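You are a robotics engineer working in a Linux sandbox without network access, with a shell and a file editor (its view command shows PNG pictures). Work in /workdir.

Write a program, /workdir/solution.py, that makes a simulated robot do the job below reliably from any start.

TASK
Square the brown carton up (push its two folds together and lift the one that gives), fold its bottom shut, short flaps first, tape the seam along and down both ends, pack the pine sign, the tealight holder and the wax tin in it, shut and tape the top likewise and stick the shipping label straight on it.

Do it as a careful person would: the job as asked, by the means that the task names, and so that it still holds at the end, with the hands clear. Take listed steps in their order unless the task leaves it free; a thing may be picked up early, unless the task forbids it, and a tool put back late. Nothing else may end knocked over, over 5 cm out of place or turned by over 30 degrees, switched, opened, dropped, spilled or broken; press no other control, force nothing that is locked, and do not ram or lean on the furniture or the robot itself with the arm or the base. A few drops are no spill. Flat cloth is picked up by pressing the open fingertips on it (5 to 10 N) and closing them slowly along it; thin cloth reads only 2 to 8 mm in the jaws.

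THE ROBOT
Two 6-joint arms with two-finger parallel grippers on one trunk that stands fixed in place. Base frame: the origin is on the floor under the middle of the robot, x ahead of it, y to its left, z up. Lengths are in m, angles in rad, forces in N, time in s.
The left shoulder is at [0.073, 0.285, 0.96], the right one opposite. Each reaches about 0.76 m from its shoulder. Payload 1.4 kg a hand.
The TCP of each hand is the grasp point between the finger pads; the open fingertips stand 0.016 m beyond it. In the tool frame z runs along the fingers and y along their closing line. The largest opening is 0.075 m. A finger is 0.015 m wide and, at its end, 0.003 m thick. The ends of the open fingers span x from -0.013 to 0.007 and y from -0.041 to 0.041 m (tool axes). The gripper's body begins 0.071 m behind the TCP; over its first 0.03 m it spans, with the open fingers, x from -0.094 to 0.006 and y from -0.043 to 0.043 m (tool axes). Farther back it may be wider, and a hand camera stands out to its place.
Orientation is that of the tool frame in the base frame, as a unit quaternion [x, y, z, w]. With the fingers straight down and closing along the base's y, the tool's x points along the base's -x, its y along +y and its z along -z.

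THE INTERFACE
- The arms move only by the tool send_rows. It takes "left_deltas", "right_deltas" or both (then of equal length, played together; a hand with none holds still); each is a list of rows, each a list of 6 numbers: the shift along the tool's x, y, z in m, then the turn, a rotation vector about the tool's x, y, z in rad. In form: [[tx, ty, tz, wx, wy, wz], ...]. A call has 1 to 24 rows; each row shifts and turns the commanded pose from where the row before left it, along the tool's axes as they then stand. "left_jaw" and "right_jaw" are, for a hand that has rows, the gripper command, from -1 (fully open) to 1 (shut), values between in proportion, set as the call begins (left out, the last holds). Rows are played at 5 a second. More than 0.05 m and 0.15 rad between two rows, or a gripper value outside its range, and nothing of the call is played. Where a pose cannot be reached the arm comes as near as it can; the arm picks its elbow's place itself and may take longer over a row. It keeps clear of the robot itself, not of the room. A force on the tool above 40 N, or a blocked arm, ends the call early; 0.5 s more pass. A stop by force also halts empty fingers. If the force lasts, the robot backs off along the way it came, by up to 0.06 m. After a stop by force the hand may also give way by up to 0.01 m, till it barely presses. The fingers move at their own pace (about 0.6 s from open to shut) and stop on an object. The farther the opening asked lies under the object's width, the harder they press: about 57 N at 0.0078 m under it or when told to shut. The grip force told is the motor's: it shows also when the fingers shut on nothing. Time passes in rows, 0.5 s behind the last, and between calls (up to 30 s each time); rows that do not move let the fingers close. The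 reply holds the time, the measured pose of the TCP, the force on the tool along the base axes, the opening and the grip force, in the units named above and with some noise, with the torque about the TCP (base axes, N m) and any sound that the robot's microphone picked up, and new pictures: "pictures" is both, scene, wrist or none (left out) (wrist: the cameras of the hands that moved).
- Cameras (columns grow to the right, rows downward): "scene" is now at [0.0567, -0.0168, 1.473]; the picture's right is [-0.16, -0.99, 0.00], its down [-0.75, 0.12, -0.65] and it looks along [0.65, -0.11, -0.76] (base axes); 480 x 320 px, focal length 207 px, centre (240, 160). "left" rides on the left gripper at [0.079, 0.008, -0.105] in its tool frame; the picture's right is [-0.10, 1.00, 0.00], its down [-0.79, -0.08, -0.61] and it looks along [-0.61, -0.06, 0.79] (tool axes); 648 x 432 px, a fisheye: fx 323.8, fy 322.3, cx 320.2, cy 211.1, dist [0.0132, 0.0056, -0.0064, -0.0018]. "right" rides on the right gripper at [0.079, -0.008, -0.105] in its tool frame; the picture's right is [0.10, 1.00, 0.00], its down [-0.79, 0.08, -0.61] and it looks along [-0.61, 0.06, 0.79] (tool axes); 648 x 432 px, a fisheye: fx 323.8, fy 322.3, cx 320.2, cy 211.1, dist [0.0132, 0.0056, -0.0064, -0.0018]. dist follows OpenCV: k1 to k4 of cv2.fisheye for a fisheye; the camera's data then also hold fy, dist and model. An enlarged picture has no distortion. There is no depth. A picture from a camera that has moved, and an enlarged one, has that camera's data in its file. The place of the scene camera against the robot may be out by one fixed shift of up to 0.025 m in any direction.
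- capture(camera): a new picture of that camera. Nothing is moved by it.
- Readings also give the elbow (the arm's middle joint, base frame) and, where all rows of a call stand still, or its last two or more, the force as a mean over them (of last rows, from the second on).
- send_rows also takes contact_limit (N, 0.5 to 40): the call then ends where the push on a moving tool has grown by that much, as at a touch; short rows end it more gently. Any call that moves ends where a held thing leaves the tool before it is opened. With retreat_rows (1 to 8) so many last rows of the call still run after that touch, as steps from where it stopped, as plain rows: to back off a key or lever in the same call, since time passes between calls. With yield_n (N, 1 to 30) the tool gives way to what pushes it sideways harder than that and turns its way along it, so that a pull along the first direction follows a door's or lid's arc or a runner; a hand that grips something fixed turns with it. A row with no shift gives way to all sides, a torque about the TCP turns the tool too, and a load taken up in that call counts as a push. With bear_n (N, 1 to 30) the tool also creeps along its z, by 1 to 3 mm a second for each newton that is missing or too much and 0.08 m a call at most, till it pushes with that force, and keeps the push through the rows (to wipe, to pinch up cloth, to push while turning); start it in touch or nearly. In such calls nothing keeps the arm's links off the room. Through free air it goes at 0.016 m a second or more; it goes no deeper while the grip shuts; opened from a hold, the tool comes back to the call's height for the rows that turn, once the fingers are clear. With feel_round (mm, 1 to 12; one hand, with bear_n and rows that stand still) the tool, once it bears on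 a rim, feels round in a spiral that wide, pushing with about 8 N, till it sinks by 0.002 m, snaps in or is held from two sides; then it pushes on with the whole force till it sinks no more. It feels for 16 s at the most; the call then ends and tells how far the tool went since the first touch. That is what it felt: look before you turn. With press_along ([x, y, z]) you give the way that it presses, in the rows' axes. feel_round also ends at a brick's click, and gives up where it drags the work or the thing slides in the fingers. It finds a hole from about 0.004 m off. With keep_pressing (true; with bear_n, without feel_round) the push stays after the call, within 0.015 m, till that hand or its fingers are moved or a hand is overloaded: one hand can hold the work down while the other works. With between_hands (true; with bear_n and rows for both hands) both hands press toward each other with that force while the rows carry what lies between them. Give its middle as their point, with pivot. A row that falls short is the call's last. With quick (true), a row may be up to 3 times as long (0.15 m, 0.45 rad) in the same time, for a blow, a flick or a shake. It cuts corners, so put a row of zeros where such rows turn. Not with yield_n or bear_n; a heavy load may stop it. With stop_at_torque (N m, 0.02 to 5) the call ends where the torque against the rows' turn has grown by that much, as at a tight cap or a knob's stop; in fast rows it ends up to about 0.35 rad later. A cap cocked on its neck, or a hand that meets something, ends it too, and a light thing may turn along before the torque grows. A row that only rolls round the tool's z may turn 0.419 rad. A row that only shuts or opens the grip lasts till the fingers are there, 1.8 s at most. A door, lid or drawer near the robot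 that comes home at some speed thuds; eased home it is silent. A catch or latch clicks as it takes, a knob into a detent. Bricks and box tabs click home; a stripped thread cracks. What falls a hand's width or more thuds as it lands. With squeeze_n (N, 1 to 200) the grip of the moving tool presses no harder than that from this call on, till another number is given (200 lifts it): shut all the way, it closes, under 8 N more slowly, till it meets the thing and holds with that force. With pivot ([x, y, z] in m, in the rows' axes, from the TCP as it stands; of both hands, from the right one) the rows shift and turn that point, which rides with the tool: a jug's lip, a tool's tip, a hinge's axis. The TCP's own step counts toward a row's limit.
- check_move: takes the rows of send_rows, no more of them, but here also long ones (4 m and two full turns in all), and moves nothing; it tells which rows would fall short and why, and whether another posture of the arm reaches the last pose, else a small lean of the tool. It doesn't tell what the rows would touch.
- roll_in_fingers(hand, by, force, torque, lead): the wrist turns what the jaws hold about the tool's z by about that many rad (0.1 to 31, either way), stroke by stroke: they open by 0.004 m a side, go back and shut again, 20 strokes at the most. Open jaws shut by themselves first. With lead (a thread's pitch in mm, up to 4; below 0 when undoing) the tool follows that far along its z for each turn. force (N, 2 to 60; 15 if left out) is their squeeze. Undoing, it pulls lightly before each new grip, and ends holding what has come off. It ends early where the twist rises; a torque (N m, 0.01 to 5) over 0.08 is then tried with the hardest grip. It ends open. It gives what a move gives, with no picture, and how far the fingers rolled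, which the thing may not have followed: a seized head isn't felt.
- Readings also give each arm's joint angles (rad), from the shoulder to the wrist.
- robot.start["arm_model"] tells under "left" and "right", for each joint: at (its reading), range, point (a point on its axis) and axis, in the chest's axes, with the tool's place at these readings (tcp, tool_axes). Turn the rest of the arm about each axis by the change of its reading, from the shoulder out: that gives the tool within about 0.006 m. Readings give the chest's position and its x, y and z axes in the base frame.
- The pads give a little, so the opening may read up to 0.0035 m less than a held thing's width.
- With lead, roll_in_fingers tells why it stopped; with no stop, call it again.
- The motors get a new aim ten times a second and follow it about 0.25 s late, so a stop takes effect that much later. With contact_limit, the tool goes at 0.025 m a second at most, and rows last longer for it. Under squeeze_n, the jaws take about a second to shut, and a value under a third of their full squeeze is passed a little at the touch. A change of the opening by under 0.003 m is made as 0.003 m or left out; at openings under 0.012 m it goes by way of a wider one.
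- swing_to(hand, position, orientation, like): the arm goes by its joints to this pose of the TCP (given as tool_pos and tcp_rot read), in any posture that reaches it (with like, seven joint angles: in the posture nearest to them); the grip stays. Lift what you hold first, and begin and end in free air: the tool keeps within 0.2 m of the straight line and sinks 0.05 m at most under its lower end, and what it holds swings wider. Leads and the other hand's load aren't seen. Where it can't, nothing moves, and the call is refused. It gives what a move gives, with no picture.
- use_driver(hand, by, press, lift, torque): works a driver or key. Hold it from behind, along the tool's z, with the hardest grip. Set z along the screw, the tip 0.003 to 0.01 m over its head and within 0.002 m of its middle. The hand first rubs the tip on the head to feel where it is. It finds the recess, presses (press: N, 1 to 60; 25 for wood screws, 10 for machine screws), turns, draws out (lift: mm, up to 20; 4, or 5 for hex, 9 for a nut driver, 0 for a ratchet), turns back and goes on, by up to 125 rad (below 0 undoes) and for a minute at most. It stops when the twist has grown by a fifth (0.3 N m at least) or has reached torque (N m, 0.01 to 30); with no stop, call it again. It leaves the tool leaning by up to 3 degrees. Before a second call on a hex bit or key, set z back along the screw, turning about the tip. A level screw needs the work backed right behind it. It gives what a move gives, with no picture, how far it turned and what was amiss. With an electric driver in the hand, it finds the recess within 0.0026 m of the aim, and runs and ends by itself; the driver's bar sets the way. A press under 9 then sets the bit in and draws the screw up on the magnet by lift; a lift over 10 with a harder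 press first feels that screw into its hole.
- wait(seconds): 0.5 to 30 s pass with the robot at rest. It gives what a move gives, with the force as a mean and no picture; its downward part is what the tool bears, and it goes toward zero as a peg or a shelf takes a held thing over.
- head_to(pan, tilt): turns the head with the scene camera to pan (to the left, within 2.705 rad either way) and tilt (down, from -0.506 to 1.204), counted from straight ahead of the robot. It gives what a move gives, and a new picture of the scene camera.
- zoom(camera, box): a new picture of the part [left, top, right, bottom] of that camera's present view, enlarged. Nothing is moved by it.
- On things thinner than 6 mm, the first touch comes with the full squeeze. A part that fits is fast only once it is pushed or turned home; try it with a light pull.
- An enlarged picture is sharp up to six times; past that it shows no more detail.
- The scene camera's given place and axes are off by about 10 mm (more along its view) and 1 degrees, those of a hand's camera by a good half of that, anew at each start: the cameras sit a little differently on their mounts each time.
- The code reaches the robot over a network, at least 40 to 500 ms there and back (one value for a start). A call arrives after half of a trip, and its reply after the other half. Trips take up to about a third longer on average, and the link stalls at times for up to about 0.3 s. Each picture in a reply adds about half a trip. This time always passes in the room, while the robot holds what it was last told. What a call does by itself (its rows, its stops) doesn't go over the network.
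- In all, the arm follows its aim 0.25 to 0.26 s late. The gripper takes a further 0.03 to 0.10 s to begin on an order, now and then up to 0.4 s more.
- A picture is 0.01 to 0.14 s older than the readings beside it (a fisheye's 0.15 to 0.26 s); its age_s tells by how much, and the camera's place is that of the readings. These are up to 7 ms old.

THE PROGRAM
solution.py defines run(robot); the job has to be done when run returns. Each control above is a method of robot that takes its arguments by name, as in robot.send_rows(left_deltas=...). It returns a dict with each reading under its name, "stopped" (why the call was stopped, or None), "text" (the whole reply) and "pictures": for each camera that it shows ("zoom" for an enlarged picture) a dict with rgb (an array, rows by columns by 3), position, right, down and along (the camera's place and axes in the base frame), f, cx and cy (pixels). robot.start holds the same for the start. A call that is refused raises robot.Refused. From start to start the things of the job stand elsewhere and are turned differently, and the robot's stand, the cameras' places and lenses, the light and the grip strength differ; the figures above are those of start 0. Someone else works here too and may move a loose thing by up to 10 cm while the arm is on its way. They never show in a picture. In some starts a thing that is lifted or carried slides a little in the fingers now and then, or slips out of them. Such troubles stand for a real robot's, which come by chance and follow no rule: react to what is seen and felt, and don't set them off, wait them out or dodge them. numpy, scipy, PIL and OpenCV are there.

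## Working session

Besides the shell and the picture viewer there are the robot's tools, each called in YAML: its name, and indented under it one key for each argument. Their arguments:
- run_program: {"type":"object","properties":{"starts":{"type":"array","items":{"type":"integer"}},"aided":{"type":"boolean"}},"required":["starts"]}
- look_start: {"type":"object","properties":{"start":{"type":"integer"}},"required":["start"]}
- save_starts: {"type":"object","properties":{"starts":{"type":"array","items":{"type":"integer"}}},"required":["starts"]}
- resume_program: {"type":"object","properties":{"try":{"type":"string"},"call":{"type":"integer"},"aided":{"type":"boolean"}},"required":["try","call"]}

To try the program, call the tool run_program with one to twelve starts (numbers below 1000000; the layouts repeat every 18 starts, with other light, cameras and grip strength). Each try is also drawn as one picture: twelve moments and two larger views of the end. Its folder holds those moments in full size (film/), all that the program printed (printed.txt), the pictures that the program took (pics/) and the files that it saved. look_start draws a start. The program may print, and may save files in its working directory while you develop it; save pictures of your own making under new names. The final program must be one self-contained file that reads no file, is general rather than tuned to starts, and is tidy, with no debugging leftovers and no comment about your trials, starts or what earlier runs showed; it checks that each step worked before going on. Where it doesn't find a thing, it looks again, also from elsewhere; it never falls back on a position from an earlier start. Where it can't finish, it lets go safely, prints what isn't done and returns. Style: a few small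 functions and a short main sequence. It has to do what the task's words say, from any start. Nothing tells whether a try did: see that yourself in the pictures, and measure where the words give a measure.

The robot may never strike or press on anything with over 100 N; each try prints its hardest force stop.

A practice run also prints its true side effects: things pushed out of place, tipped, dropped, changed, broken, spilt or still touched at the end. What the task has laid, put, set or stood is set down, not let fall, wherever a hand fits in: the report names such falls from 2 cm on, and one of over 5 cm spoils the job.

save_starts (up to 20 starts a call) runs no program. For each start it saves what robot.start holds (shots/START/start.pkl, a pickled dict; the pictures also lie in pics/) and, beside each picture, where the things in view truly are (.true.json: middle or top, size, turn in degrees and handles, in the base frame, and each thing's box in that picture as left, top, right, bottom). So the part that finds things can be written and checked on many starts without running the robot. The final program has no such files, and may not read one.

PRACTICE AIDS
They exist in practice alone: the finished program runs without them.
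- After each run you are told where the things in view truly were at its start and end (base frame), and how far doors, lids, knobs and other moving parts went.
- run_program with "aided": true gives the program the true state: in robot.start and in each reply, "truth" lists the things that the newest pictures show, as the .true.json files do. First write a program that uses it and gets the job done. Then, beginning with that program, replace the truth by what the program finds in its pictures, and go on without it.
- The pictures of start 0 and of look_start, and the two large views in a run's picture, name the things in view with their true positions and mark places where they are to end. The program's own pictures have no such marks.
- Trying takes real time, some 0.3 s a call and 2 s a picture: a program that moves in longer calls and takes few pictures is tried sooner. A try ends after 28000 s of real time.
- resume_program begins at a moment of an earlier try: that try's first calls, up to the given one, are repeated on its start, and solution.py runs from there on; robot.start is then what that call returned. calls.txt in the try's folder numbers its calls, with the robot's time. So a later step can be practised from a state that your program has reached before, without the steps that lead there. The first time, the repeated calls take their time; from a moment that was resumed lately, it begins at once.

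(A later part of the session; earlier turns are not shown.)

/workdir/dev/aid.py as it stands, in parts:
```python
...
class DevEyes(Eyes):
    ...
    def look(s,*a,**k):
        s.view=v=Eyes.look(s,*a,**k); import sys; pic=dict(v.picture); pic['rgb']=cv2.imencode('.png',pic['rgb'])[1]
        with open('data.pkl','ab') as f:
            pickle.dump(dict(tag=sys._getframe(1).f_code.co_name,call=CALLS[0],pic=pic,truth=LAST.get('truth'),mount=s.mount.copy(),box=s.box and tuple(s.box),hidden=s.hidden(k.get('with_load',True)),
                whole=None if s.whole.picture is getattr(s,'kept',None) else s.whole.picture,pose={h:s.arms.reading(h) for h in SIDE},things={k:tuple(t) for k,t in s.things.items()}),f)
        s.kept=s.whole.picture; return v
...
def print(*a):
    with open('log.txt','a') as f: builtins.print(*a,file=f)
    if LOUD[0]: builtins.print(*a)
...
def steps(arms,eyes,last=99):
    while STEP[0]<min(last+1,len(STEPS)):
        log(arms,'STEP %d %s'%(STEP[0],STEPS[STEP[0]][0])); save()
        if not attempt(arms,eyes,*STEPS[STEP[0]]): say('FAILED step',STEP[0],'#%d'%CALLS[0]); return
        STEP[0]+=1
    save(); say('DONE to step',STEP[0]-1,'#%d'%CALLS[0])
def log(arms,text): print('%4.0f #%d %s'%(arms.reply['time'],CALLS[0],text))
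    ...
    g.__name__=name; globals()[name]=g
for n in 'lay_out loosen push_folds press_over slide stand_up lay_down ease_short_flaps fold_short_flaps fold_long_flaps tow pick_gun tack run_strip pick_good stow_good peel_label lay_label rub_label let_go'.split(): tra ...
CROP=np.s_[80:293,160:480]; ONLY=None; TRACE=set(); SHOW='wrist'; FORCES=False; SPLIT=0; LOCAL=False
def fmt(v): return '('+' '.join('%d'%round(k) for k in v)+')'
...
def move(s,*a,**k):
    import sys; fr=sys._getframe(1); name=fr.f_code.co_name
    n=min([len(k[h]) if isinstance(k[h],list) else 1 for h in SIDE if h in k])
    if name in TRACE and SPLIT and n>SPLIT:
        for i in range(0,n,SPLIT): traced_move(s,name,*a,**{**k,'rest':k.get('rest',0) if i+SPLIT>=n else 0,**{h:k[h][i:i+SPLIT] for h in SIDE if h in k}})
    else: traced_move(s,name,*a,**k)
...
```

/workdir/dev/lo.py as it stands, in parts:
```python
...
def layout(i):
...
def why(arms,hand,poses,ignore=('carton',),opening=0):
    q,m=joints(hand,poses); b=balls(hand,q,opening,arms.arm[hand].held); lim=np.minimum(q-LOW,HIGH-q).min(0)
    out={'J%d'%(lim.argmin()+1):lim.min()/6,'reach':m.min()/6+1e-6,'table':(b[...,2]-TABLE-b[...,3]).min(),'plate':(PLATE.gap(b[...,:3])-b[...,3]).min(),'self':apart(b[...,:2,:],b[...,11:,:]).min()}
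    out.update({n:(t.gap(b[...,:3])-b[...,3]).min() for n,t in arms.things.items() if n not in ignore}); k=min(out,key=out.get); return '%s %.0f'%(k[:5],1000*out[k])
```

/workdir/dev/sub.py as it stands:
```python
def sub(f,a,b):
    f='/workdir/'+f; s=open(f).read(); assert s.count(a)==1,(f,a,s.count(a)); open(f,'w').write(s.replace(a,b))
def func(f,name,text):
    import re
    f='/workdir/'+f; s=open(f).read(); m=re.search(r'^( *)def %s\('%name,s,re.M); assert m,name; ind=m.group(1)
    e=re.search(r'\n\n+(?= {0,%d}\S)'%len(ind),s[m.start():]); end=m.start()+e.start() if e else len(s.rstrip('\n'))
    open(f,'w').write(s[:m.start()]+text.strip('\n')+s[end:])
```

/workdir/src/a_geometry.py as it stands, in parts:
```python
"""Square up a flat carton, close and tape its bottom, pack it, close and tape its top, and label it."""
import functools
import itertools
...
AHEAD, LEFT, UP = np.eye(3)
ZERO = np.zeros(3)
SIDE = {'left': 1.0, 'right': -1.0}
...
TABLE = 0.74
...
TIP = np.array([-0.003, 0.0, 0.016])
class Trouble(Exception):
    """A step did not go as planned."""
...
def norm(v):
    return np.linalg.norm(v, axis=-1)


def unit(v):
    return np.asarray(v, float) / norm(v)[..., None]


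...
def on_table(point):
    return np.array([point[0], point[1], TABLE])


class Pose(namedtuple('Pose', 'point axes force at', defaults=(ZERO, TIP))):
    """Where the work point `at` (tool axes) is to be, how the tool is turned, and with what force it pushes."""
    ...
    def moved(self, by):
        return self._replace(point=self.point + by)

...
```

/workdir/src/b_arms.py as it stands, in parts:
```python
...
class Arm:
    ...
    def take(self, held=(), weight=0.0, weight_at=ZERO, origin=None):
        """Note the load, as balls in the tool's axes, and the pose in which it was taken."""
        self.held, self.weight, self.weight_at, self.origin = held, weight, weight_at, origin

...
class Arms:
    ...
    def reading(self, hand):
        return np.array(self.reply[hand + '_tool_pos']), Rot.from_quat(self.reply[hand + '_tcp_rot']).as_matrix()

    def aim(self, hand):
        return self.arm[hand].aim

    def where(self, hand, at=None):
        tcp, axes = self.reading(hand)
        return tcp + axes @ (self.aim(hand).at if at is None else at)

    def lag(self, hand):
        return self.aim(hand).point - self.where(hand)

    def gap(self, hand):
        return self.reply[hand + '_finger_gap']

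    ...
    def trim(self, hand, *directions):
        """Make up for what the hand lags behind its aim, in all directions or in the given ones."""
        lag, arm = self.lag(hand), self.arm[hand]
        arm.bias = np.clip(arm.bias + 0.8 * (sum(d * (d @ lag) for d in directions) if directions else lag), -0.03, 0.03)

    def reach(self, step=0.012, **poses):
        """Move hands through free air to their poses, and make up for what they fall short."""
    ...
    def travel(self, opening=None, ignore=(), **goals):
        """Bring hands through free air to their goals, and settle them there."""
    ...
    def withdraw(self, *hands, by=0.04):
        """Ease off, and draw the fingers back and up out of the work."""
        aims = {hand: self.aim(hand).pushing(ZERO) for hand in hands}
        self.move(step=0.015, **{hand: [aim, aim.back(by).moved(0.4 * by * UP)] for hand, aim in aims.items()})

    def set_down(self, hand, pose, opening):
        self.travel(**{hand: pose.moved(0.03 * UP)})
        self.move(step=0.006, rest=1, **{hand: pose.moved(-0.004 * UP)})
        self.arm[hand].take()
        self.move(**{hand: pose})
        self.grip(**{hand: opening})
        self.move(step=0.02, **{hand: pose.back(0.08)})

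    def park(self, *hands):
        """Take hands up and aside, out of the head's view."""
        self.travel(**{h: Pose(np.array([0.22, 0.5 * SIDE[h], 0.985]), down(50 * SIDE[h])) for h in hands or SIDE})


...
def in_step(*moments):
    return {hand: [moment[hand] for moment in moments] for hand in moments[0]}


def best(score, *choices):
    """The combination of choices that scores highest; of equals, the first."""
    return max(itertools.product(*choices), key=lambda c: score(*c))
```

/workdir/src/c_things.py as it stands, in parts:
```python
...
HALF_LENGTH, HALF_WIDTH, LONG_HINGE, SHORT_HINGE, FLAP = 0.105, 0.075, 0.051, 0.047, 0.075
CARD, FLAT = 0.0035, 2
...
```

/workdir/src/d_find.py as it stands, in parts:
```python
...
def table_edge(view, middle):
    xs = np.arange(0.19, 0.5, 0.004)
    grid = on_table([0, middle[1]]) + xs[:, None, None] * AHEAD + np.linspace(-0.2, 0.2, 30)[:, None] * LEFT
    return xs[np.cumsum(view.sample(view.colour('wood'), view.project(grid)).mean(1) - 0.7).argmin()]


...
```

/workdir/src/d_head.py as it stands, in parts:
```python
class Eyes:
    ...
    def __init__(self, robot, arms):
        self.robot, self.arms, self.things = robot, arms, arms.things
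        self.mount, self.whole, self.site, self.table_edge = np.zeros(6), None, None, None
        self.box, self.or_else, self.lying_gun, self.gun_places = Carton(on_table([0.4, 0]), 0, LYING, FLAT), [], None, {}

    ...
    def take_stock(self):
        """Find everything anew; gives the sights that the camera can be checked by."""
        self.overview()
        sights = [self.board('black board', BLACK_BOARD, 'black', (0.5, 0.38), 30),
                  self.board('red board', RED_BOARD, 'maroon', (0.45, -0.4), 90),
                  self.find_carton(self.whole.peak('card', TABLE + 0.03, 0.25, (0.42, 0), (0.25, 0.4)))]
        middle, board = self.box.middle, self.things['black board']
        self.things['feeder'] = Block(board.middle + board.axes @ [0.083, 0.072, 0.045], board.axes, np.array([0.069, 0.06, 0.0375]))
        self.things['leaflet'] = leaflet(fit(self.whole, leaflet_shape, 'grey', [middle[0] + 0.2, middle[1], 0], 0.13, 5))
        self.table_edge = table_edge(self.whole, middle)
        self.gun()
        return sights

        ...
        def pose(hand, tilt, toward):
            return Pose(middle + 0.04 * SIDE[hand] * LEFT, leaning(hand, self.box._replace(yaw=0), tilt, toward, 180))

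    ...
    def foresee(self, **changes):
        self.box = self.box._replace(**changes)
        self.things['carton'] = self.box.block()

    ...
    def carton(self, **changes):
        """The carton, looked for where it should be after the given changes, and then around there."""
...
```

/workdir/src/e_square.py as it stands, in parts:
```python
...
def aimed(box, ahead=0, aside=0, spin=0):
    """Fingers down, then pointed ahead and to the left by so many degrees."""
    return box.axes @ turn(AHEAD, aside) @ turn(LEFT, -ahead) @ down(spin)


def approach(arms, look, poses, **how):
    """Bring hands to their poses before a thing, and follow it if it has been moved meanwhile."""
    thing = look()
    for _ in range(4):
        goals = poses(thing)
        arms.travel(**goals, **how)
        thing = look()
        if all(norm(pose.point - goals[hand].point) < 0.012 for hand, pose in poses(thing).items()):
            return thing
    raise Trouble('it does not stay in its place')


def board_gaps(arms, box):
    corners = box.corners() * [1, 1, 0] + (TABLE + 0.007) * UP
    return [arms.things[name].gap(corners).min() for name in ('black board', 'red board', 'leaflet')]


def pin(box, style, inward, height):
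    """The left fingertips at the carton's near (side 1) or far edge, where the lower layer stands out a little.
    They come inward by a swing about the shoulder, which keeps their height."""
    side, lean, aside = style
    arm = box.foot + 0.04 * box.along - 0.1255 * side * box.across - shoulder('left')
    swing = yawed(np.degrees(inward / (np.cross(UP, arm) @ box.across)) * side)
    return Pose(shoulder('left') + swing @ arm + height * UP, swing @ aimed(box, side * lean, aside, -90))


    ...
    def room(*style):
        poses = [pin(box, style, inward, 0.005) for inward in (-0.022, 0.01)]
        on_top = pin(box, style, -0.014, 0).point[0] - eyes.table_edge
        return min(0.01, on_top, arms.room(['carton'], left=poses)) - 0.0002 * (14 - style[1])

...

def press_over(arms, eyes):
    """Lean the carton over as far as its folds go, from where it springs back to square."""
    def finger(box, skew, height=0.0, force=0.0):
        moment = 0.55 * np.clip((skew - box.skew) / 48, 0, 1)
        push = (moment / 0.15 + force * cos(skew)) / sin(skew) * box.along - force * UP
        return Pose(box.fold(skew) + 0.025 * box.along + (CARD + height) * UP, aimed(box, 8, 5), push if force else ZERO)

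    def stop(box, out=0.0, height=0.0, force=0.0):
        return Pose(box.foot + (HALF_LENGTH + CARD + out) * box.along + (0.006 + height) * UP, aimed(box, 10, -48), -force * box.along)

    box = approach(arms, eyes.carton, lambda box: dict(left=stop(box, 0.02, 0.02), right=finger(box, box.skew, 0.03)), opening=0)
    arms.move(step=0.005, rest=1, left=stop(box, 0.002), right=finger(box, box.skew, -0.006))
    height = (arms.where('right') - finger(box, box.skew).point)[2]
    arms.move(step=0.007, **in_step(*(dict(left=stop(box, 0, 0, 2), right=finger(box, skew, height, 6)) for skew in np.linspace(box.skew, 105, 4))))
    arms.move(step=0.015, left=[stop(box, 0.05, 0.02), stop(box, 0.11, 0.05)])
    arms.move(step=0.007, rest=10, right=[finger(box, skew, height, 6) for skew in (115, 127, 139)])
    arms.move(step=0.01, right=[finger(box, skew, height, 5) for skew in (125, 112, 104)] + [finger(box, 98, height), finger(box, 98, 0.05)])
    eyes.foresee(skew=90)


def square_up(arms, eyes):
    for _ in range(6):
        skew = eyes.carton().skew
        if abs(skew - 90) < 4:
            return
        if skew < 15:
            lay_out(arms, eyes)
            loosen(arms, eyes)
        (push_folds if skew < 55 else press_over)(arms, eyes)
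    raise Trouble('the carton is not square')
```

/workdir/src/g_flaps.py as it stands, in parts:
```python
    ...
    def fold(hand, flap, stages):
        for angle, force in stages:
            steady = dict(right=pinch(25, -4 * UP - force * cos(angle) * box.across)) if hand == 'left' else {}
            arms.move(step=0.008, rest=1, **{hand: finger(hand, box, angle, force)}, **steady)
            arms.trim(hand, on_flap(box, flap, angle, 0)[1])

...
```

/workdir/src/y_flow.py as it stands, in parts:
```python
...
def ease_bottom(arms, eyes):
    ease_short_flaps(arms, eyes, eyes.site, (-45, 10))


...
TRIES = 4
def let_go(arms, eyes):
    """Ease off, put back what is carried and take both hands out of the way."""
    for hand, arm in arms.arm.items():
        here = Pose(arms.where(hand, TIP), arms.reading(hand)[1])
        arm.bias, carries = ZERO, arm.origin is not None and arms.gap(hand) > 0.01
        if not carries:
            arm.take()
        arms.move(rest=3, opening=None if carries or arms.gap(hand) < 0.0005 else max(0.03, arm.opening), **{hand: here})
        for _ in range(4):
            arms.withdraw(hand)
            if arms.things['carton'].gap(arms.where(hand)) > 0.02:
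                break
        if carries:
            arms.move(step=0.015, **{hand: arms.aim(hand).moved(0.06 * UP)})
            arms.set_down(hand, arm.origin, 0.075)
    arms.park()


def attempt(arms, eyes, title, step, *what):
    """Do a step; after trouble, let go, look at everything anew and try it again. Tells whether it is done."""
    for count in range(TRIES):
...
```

```bash
cd /workdir; cp -r src src_bak129; python3 - <<'E'
s=open('src/e_square.py').read()
a=s.index('def pin(box'); b=s.index('def press_over')
new='''def fold_room(arms, box):
    """How much room the flat carton has, and the fingers on the table beside its folds."""
    beside = box.foot + np.outer([HALF_LENGTH + 0.03, -0.295], box.along) + 0.007 * UP
    return min(0.015, *board_gaps(arms, box), *(arms.things[name].gap(beside).min() for name in ('black board', 'red board')))


def lay_out(arms, eyes):
    """Drag the flat carton to the nearest place where both folds are free and in easy reach."""
    def hands(box, height=0.0, force=0.0):
        axes = {hand: aimed(box, np.interp(box.foot[0], [0.33, 0.45], [3, 18]), -15 * SIDE[hand]) for hand in SIDE}
        return {hand: Pose(box.foot + ahead * box.across + s * box.along + (0.008 + height) * UP, axes[hand], -force * UP)
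                for hand, s in (('left', 0.05), ('right', -0.2))}

    def at(x, y):
        return box._replace(foot=on_table([x, y]), yaw=0)

    box = eyes.box
    goal = at(*best(lambda *place: fold_room(arms, at(*place)) - 0.02 * norm(at(*place).foot - eyes.site),
                    eyes.site[0] + np.arange(-0.01, 0.05, 0.01), np.arange(-0.1, 0.15, 0.005)))
    ahead = max(0, 0.335 - min(box.foot[0], goal.foot[0]))
    for _ in range(4):
        if abs(box.foot[0] - goal.foot[0]) < 0.03 and abs(box.yaw) < 9 and fold_room(arms, box) > fold_room(arms, goal) - 0.008:
            return
        box = approach(arms, eyes.carton, lambda box: hands(box, 0.035), opening=0)
        arms.move(step=0.012, rest=1, **in_step(hands(box), hands(box, 0, 8), hands(goal, 0, 8)))
        for _ in range(2):
            for hand in SIDE:
                arms.trim(hand, AHEAD, LEFT)
            arms.move(rest=1, **hands(goal, 0, 8))
        arms.move(step=0.015, **in_step(hands(goal, 0, 2), hands(goal, 0.05)))
        box = eyes.carton(foot=goal.foot, yaw=0)


def push_folds(arms, eyes, slant):
    """Push the two folds together and lift the one that gives, till the carton leans the other way.
    Lying flat, it opens only when pushed just between its layers: one right finger rests on the table,
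    and the hand's slant sets the edge of the other at that height."""
    def hands(box, skew, force=0.0, lean=22, out=0.0, height=0.0, press=0.0):
        box = box._replace(foot=box.foot - 0.012 * box.across)
        fixed, gives = box.foot + HALF_LENGTH * box.along + CARD * UP, box.fold(skew)
        way, ahead = unit(gives - fixed), np.interp(skew, [20, 70], [0, 12])
        return dict(left=Pose(fixed + out * box.along + (level['left'] + height) * UP, aimed(box, ahead, -lean),
                              force * way * [1, 1, 0.3] - press * UP, TIP - 0.003 * LEFT),
                    right=Pose(gives - out * box.along + (level['right'] + height) * UP, aimed(box, ahead, slant),
                               -force * way - press * UP, TIP + 0.0065 * LEFT))

    def push(*stages, rest=2):
        arms.move(step=0.006, rest=rest, **in_step(*(hands(box, *stage) for stage in stages)))
        return norm(arms.where('left') - arms.where('right'))

    def release(skew, lean):
        arms.move(step=0.012, **in_step(*(hands(box, a, 0, lean) for a in np.linspace(skew, start, 5)), hands(box, start, 0, lean, 0.025, 0.05)))

    flat = eyes.box.skew < 15
    start, slant, level = (FLAT, slant, dict(left=0, right=0)) if flat else (eyes.box.skew, 10, dict(left=0, right=-0.02))
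    box = approach(arms, eyes.carton, lambda box: hands(box, start, 0, 22, 0.013, 0.03), opening=dict(left=0, right=0.007))
    push((start, 0, 22, 0.013, -0.007), rest=1)
    level = {hand: level[hand] - 0.007 - arms.lag(hand)[2] * (flat or hand == 'left') for hand in SIDE}  # DEV print('level', level, arms.gap('right'))
    span = push((start, 0, 22, 0.013, 0, 2.5 * flat), (start, 0, 22, -0.003, 0, 2.5 * flat), (start, 5, 22, -0.003, 0, 2.5 * flat))
    for skew, force, least, most in ((FLAT, 9, -1, 0.012), (9, 12, -1, 0.012), (11, 17, -1, 0.012), (13, 20, -1, 0.012), (28, 19, 0.004, 0.03), (45, 13, 0.006, 1)) if flat else ((start, 8, -1, 1), (max(45, start), 11, -1, 1)):
        span, before = push((skew, force)), span  # DEV log(arms, 'span %d %d %.1f %.1f %s %s' % (skew, force, 1000 * span, 1000 * (before - span), fmt(1000 * arms.lag('left')), fmt(1000 * arms.lag('right'))))
        if not least < before - span < most:
            push((skew, 6))
            return release(skew, 22)
    box = eyes.carton(skew=45)
    push((60, 8))
    box = box._replace(foot=box.foot + min(0, -0.09 - box.foot[1]) * box.along)
    push((62, 6))
    box = eyes.carton(foot=box.foot + arms.lag('right') * [0, -1, 0], skew=62)
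    level['left'] = arms.where('left')[2] - TABLE - CARD
    push((65, 6), (78, 5, 28), (90, 4, 35), (100, 4, 42), (110, 4, 50), (124, 4, 55), rest=15)
    start = 60
    release(124, 45)
    eyes.foresee(skew=75)


'''
s=s[:a]+new+s[b:]
a=s.index('def square_up')
s=s[:a]+'''def square_up(arms, eyes):
    for slant in (38, 33, 43, 38, 28, 48, 35, 41, 38):
        skew = eyes.carton().skew
        if abs(skew - 90) < 4:
            return
        if skew < 15:
            lay_out(arms, eyes)
        if skew < 55:
            push_folds(arms, eyes, slant)
        else:
            press_over(arms, eyes)
    raise Trouble('the carton is not square')


'''
s=s.replace('''    thing = look()
    for _ in range(4):
        goals = poses(thing)
        arms.travel(**goals, **how)
        thing = look()
        if all(norm(pose.point - goals[hand].point) < 0.012 for hand, pose in poses(thing).items()):
            return thing
    raise Trouble('it does not stay in its place')
''','''    thing = look()
    for limit in (0.015, 0.02, 0.025, 0.025):
        goals = poses(thing)
        arms.travel(**goals, **how)
        thing = look()
        if all(norm(pose.point - goals[hand].point) < limit for hand, pose in poses(thing).items()):
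            return thing
    raise Trouble('it does not stay in its place')
''')
open('src/e_square.py','w').write(s)
exec(open('dev/sub.py').read())
sub('src/y_flow.py','(-45, 10)','(-45, -6)')
E
sed -i "s/'lay_out loosen push_folds/'lay_out push_folds/" dev/aid.py; sed -n 150,175p src/d_find.py; cat dev/off.py | head -8
cat > /tmp/t.py <<'E'
exec(open('/workdir/dev/lo.py').read())
for i in range(18):
    arms,e=layout(i); box=e.box
    at=lambda x,y: box._replace(foot=on_table([x,y]),yaw=0)
    g=at(*best(lambda *p: fold_room(arms,at(*p))-0.02*norm(at(*p).foot-e.site), e.site[0]+np.arange(-0.01,0.05,0.01), np.arange(-0.1,0.15,0.005)))
    b=g._replace(foot=g.foot-0.012*g.across)
    L=[Pose(b.foot+0.118*b.along+z*UP,aimed(b,0,-22),ZERO,TIP) for z in (0,0.03)]
    R=[Pose(b.fold(s)+z*UP,aimed(b,np.interp(s,[20,70],[0,12]),38),ZERO,TIP) for s,z in ((2,0.03),(20,0),(45,0),(60,0))]
    b2=b._replace(foot=on_table([b.foot[0],-0.09])); R2=[Pose(b2.fold(s),aimed(b,12,38),ZERO,TIP) for s in (60,90,124)]
    print(i,box.foot[:2].round(3),'%.0f'%box.yaw,'room %.0f'%(1000*fold_room(arms,box)),'site',e.site[:2].round(2),'goal',g.foot[:2].round(3),'%.0f'%(1000*fold_room(arms,g)),'|',why(arms,'left',L),'|',why(arms,'right',R),'|',why(arms,'right',R2))
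E
python3 /tmp/t.py
```

```text
    offsets = np.arange(-0.05, 0.05, 0.001)
    grid = PLATE_EDGE + offsets[:, None, None] * AHEAD + np.linspace(0, 0.35, 30)[:, None] * LEFT
    return offsets[np.cumsum(view.sample(view.colour('grey'), view.project(grid)).mean(1) - 0.6).argmax()]


def table_edge(view, middle):
    xs = np.arange(0.19, 0.5, 0.004)
    grid = on_table([0, middle[1]]) + xs[:, None, None] * AHEAD + np.linspace(-0.2, 0.2, 30)[:, None] * LEFT
    return xs[np.cumsum(view.sample(view.colour('wood'), view.project(grid)).mean(1) - 0.7).argmin()]


def calibrate(sights, mount):
    """The camera's mount that fits best to things of known size and height; a sight is (view, shape, (x, y, yaw))."""
    numbers = np.concatenate([mount / MOUNT_SPREAD, np.zeros(3 * len(sights))])

    def shapes(numbers):
        for (view, shape, x), change in zip(sights, numbers[6:].reshape(-1, 3)):
            view.remount(numbers[:6] * MOUNT_SPREAD)
            yield view, shape(x + change * [0.05, 0.05, 5])

    for reach in (6, 5, 4, 3, 2, 2):
        misses = [view.sightings(shape, reach, 0.008) for view, shape in shapes(numbers)]
        numbers = adjust(lambda numbers: np.concatenate([miss(shape) for miss, (_, shape) in zip(misses, shapes(numbers))]), numbers)
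    return numbers[:6] * MOUNT_SPREAD


# offline helpers: exec(open('dev/off.py').read())
import glob,pickle,sys
exec(''.join(open(f).read() for f in sorted(glob.glob('/workdir/src/[a-y]*.py'))+['/workdir/dev/aid.py']).replace('  # DEV ','; '))
def records(run):
    f=open(glob.glob('/workdir/runs/%s*/data.pkl'%run)[0],'rb'); whole=None
    while True:
        try: d=pickle.load(f)
        except EOFError: return
```

```bash
cd /workdir; cat log.txt | tail -18; rm log.txt; echo "LOUD[0]=True; print=builtins.print" >> dev/off.py
```

```text
0 [ 0.431 -0.094] -3 room -7 site [0.38 0.03] goal [0.377 0.03 ] 15 | table 21 | table 53 | plate 85
1 [0.43  0.045] 0 room -1 site [0.39 0.03] goal [0.389 0.03 ] 15 | black 20 | table 53 | plate 96
2 [ 0.427 -0.121] 8 room -7 site [ 0.38 -0.02] goal [ 0.383 -0.02 ] 15 | black 12 | table 53 | plate 90
3 [0.393 0.064] -6 room 15 site [0.38 0.03] goal [0.376 0.03 ] 15 | table 21 | red b 45 | plate 85
4 [ 0.498 -0.123] -4 room -7 site [ 0.44 -0.01] goal [ 0.44 -0.01] 15 | black 9 | table 53 | plate 115
5 [0.446 0.055] -14 room 15 site [0.38 0.03] goal [0.378 0.03 ] 15 | table 21 | red b 46 | plate 86
6 [0.509 0.015] -17 room 15 site [0.4  0.03] goal [0.4  0.03] 15 | gun 19 | table 53 | plate 106
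7 [ 0.454 -0.022] 4 room 14 site [ 0.41 -0.02] goal [ 0.406 -0.025] 15 | black 11 | red b 49 | plate 111
8 [0.357 0.091] 2 room 15 site [0.38 0.03] goal [0.37  0.055] 15 | table 21 | red b 49 | plate 80
9 [ 0.377 -0.008] 2 room -4 site [0.38 0.03] goal [0.382 0.025] 15 | gun -13 | red b 47 | plate 90
10 [0.402 0.184] -6 room -1 site [0.38 0.03] goal [0.365 0.105] 15 | table 21 | red b 43 | plate 75
11 [0.401 0.024] -7 room -7 site [0.38 0.03] goal [0.42  0.065] 4 | black 6 | red b 40 | plate 118
12 [ 0.426 -0.045] 4 room 15 site [0.38 0.03] goal [0.378 0.03 ] 15 | gun -8 | table 53 | plate 86
13 [0.452 0.008] 10 room -7 site [ 0.4  -0.05] goal [ 0.396 -0.05 ] 15 | black 11 | red b 46 | plate 102
14 [ 0.33  -0.005] 0 room 15 site [ 0.36 -0.  ] goal [0.36 0.  ] 15 | black 9 | table 53 | plate 71
15 [ 0.305 -0.014] -2 room -7 site [ 0.38 -0.03] goal [ 0.37  -0.015] 2 | black 6 | table 53 | plate 80
16 [0.288 0.085] 13 room 2 site [0.35 0.03] goal [0.35  0.035] 15 | gun 14 | red b 44 | plate 63
17 [0.341 0.015] 11 room 2 site [ 0.38 -0.  ] goal [0.38 0.  ] 15 | black 9 | table 53 | plate 88
```

```bash
cd /workdir; python3 - <<'E'
exec(open('dev/sub.py').read())
sub('src/e_square.py','''    """How much room the flat carton has, and the fingers on the table beside its folds."""
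    beside = box.foot + np.outer([HALF_LENGTH + 0.03, -0.295], box.along) + 0.007 * UP
    return min(0.015, *board_gaps(arms, box), *(arms.things[name].gap(beside).min() for name in ('black board', 'red board')))
''','''    """How much room the flat carton has, and the hands on the table beside its folds."""
    beside = box.foot + np.outer([HALF_LENGTH + 0.03, -0.295], box.along) + 0.007 * UP
    gaps = [arms.things[name].gap(beside).min() for name in ('black board', 'red board')]
    hand = Pose(beside[0] - 0.017 * box.along - 0.012 * box.across, aimed(box, 0, -22))
    return min(0.015, *gaps, *board_gaps(arms, box), arms.room(['carton'], left=[hand]) + 0.01)
''')
s=open('src/d_find.py').read(); a=s.index('def table_edge'); b=s.index('def calibrate'); open('src/d_find.py','w').write(s[:a]+s[b:])
sub('src/d_head.py','self.mount, self.whole, self.site, self.table_edge = np.zeros(6), None, None, None','self.mount, self.whole, self.site = np.zeros(6), None, None')
sub('src/d_head.py','        self.table_edge = table_edge(self.whole, middle)\n','')
sub('src/y_flow.py','''    for hand, arm in arms.arm.items():
        here = Pose(arms.where(hand, TIP), arms.reading(hand)[1])
        arm.bias, carries = ZERO, arm.origin is not None and arms.gap(hand) > 0.01
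        if not carries:
            arm.take()
        arms.move(rest=3, opening=None if carries or arms.gap(hand) < 0.0005 else max(0.03, arm.opening), **{hand: here})
        for _ in range(4):
            arms.withdraw(hand)
            if arms.things['carton'].gap(arms.where(hand)) > 0.02:
                break
        if carries:
            arms.move(step=0.015, **{hand: arms.aim(hand).moved(0.06 * UP)})
            arms.set_down(hand, arm.origin, 0.075)
    arms.park()
''','''    for hand, arm in arms.arm.items():
        arm.bias = ZERO
        if arm.origin is None or arms.gap(hand) < 0.01:
            arm.take()
    pinching = {hand: 0.03 for hand, arm in arms.arm.items() if arm.origin is None and arm.opening < 0.0005 < arms.gap(hand)}
    with contextlib.suppress(Trouble):
        arms.move(rest=3, opening=pinching, **{hand: Pose(arms.where(hand, TIP), arms.reading(hand)[1]) for hand in SIDE})
    for hand, arm in arms.arm.items():
        for _ in range(4):
            with contextlib.suppress(Trouble):
                arms.withdraw(hand)
            if arms.things['carton'].gap(arms.where(hand)) > 0.02:
                break
        if arm.origin is not None:
            arms.move(step=0.015, **{hand: arms.aim(hand).moved(0.06 * UP)})
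            arms.set_down(hand, arm.origin, 0.075)
    arms.park()
''')
sub('src/a_geometry.py','import functools','import contextlib\nimport functools')
E
grep -n "'wood'" src/*.py; python3 /tmp/t.py | cut -c1-130; cat > dev/m1.py <<'E'
TRACE=set(); SHOW='zoom'; TRIES=2
def main(arms,eyes):
    steps(arms,eyes,5)
E
sh dev/b.sh m1
```

```text
src/d_eyes.py:116:                'wood': lambda: above(-np.abs(yellow - 2.1 * red), -0.2, 0.04) * above(yellow, -0.12, 0.03) * above(light, -0.7, 0.1),
src/d_find.py:6:COLOUR_AND_SWING = {'pine sign': ('wood', 90), 'tealight holder': ('walnut', 45), 'wax tin': ('green', 0)}
0 [ 0.431 -0.094] -3 room -7 site [0.38 0.03] goal [0.377 0.03 ] 15 | table 21 | table 53 | plate 85
1 [0.43  0.045] 0 room -1 site [0.39 0.03] goal [0.389 0.03 ] 15 | black 20 | table 53 | plate 96
2 [ 0.427 -0.121] 8 room -7 site [ 0.38 -0.02] goal [ 0.383 -0.02 ] 15 | black 12 | table 53 | plate 90
3 [0.393 0.064] -6 room 15 site [0.38 0.03] goal [0.376 0.03 ] 15 | table 21 | red b 45 | plate 85
4 [ 0.498 -0.123] -4 room -7 site [ 0.44 -0.01] goal [ 0.44 -0.01] 15 | black 9 | table 53 | plate 115
5 [0.446 0.055] -14 room 15 site [0.38 0.03] goal [0.378 0.03 ] 15 | table 21 | red b 46 | plate 86
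6 [0.509 0.015] -17 room -8 site [0.4  0.03] goal [0.4  0.03] 15 | gun 19 | table 53 | plate 106
7 [ 0.454 -0.022] 4 room 14 site [ 0.41 -0.02] goal [ 0.406 -0.025] 15 | black 11 | red b 49 | plate 111
8 [0.357 0.091] 2 room 13 site [0.38 0.03] goal [0.37  0.055] 15 | table 21 | red b 49 | plate 80
9 [ 0.377 -0.008] 2 room -4 site [0.38 0.03] goal [0.382 0.005] 10 | gun -6 | red b 41 | plate 90
10 [0.402 0.184] -6 room -1 site [0.38 0.03] goal [0.365 0.105] 15 | table 21 | red b 43 | plate 75
11 [0.401 0.024] -7 room -7 site [0.38 0.03] goal [0.42  0.065] 4 | black 6 | red b 40 | plate 118
12 [ 0.426 -0.045] 4 room 15 site [0.38 0.03] goal [0.388 0.015] 15 | gun 2 | table 53 | plate 95
13 [0.452 0.008] 10 room -7 site [ 0.4  -0.05] goal [ 0.396 -0.05 ] 15 | black 11 | red b 46 | plate 102
14 [ 0.33  -0.005] 0 room 15 site [ 0.36 -0.  ] goal [0.36 0.  ] 15 | black 9 | table 53 | plate 71
15 [ 0.305 -0.014] -2 room -7 site [ 0.38 -0.03] goal [ 0.37  -0.015] 2 | black 6 | table 53 | plate 80
16 [0.288 0.085] 13 room -19 site [0.35 0.03] goal [0.35  0.035] 15 | gun 14 | red b 44 | plate 63
17 [0.341 0.015] 11 room 2 site [ 0.38 -0.  ] goal [0.38 0.  ] 15 | black 9 | table 53 | plate 88
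```

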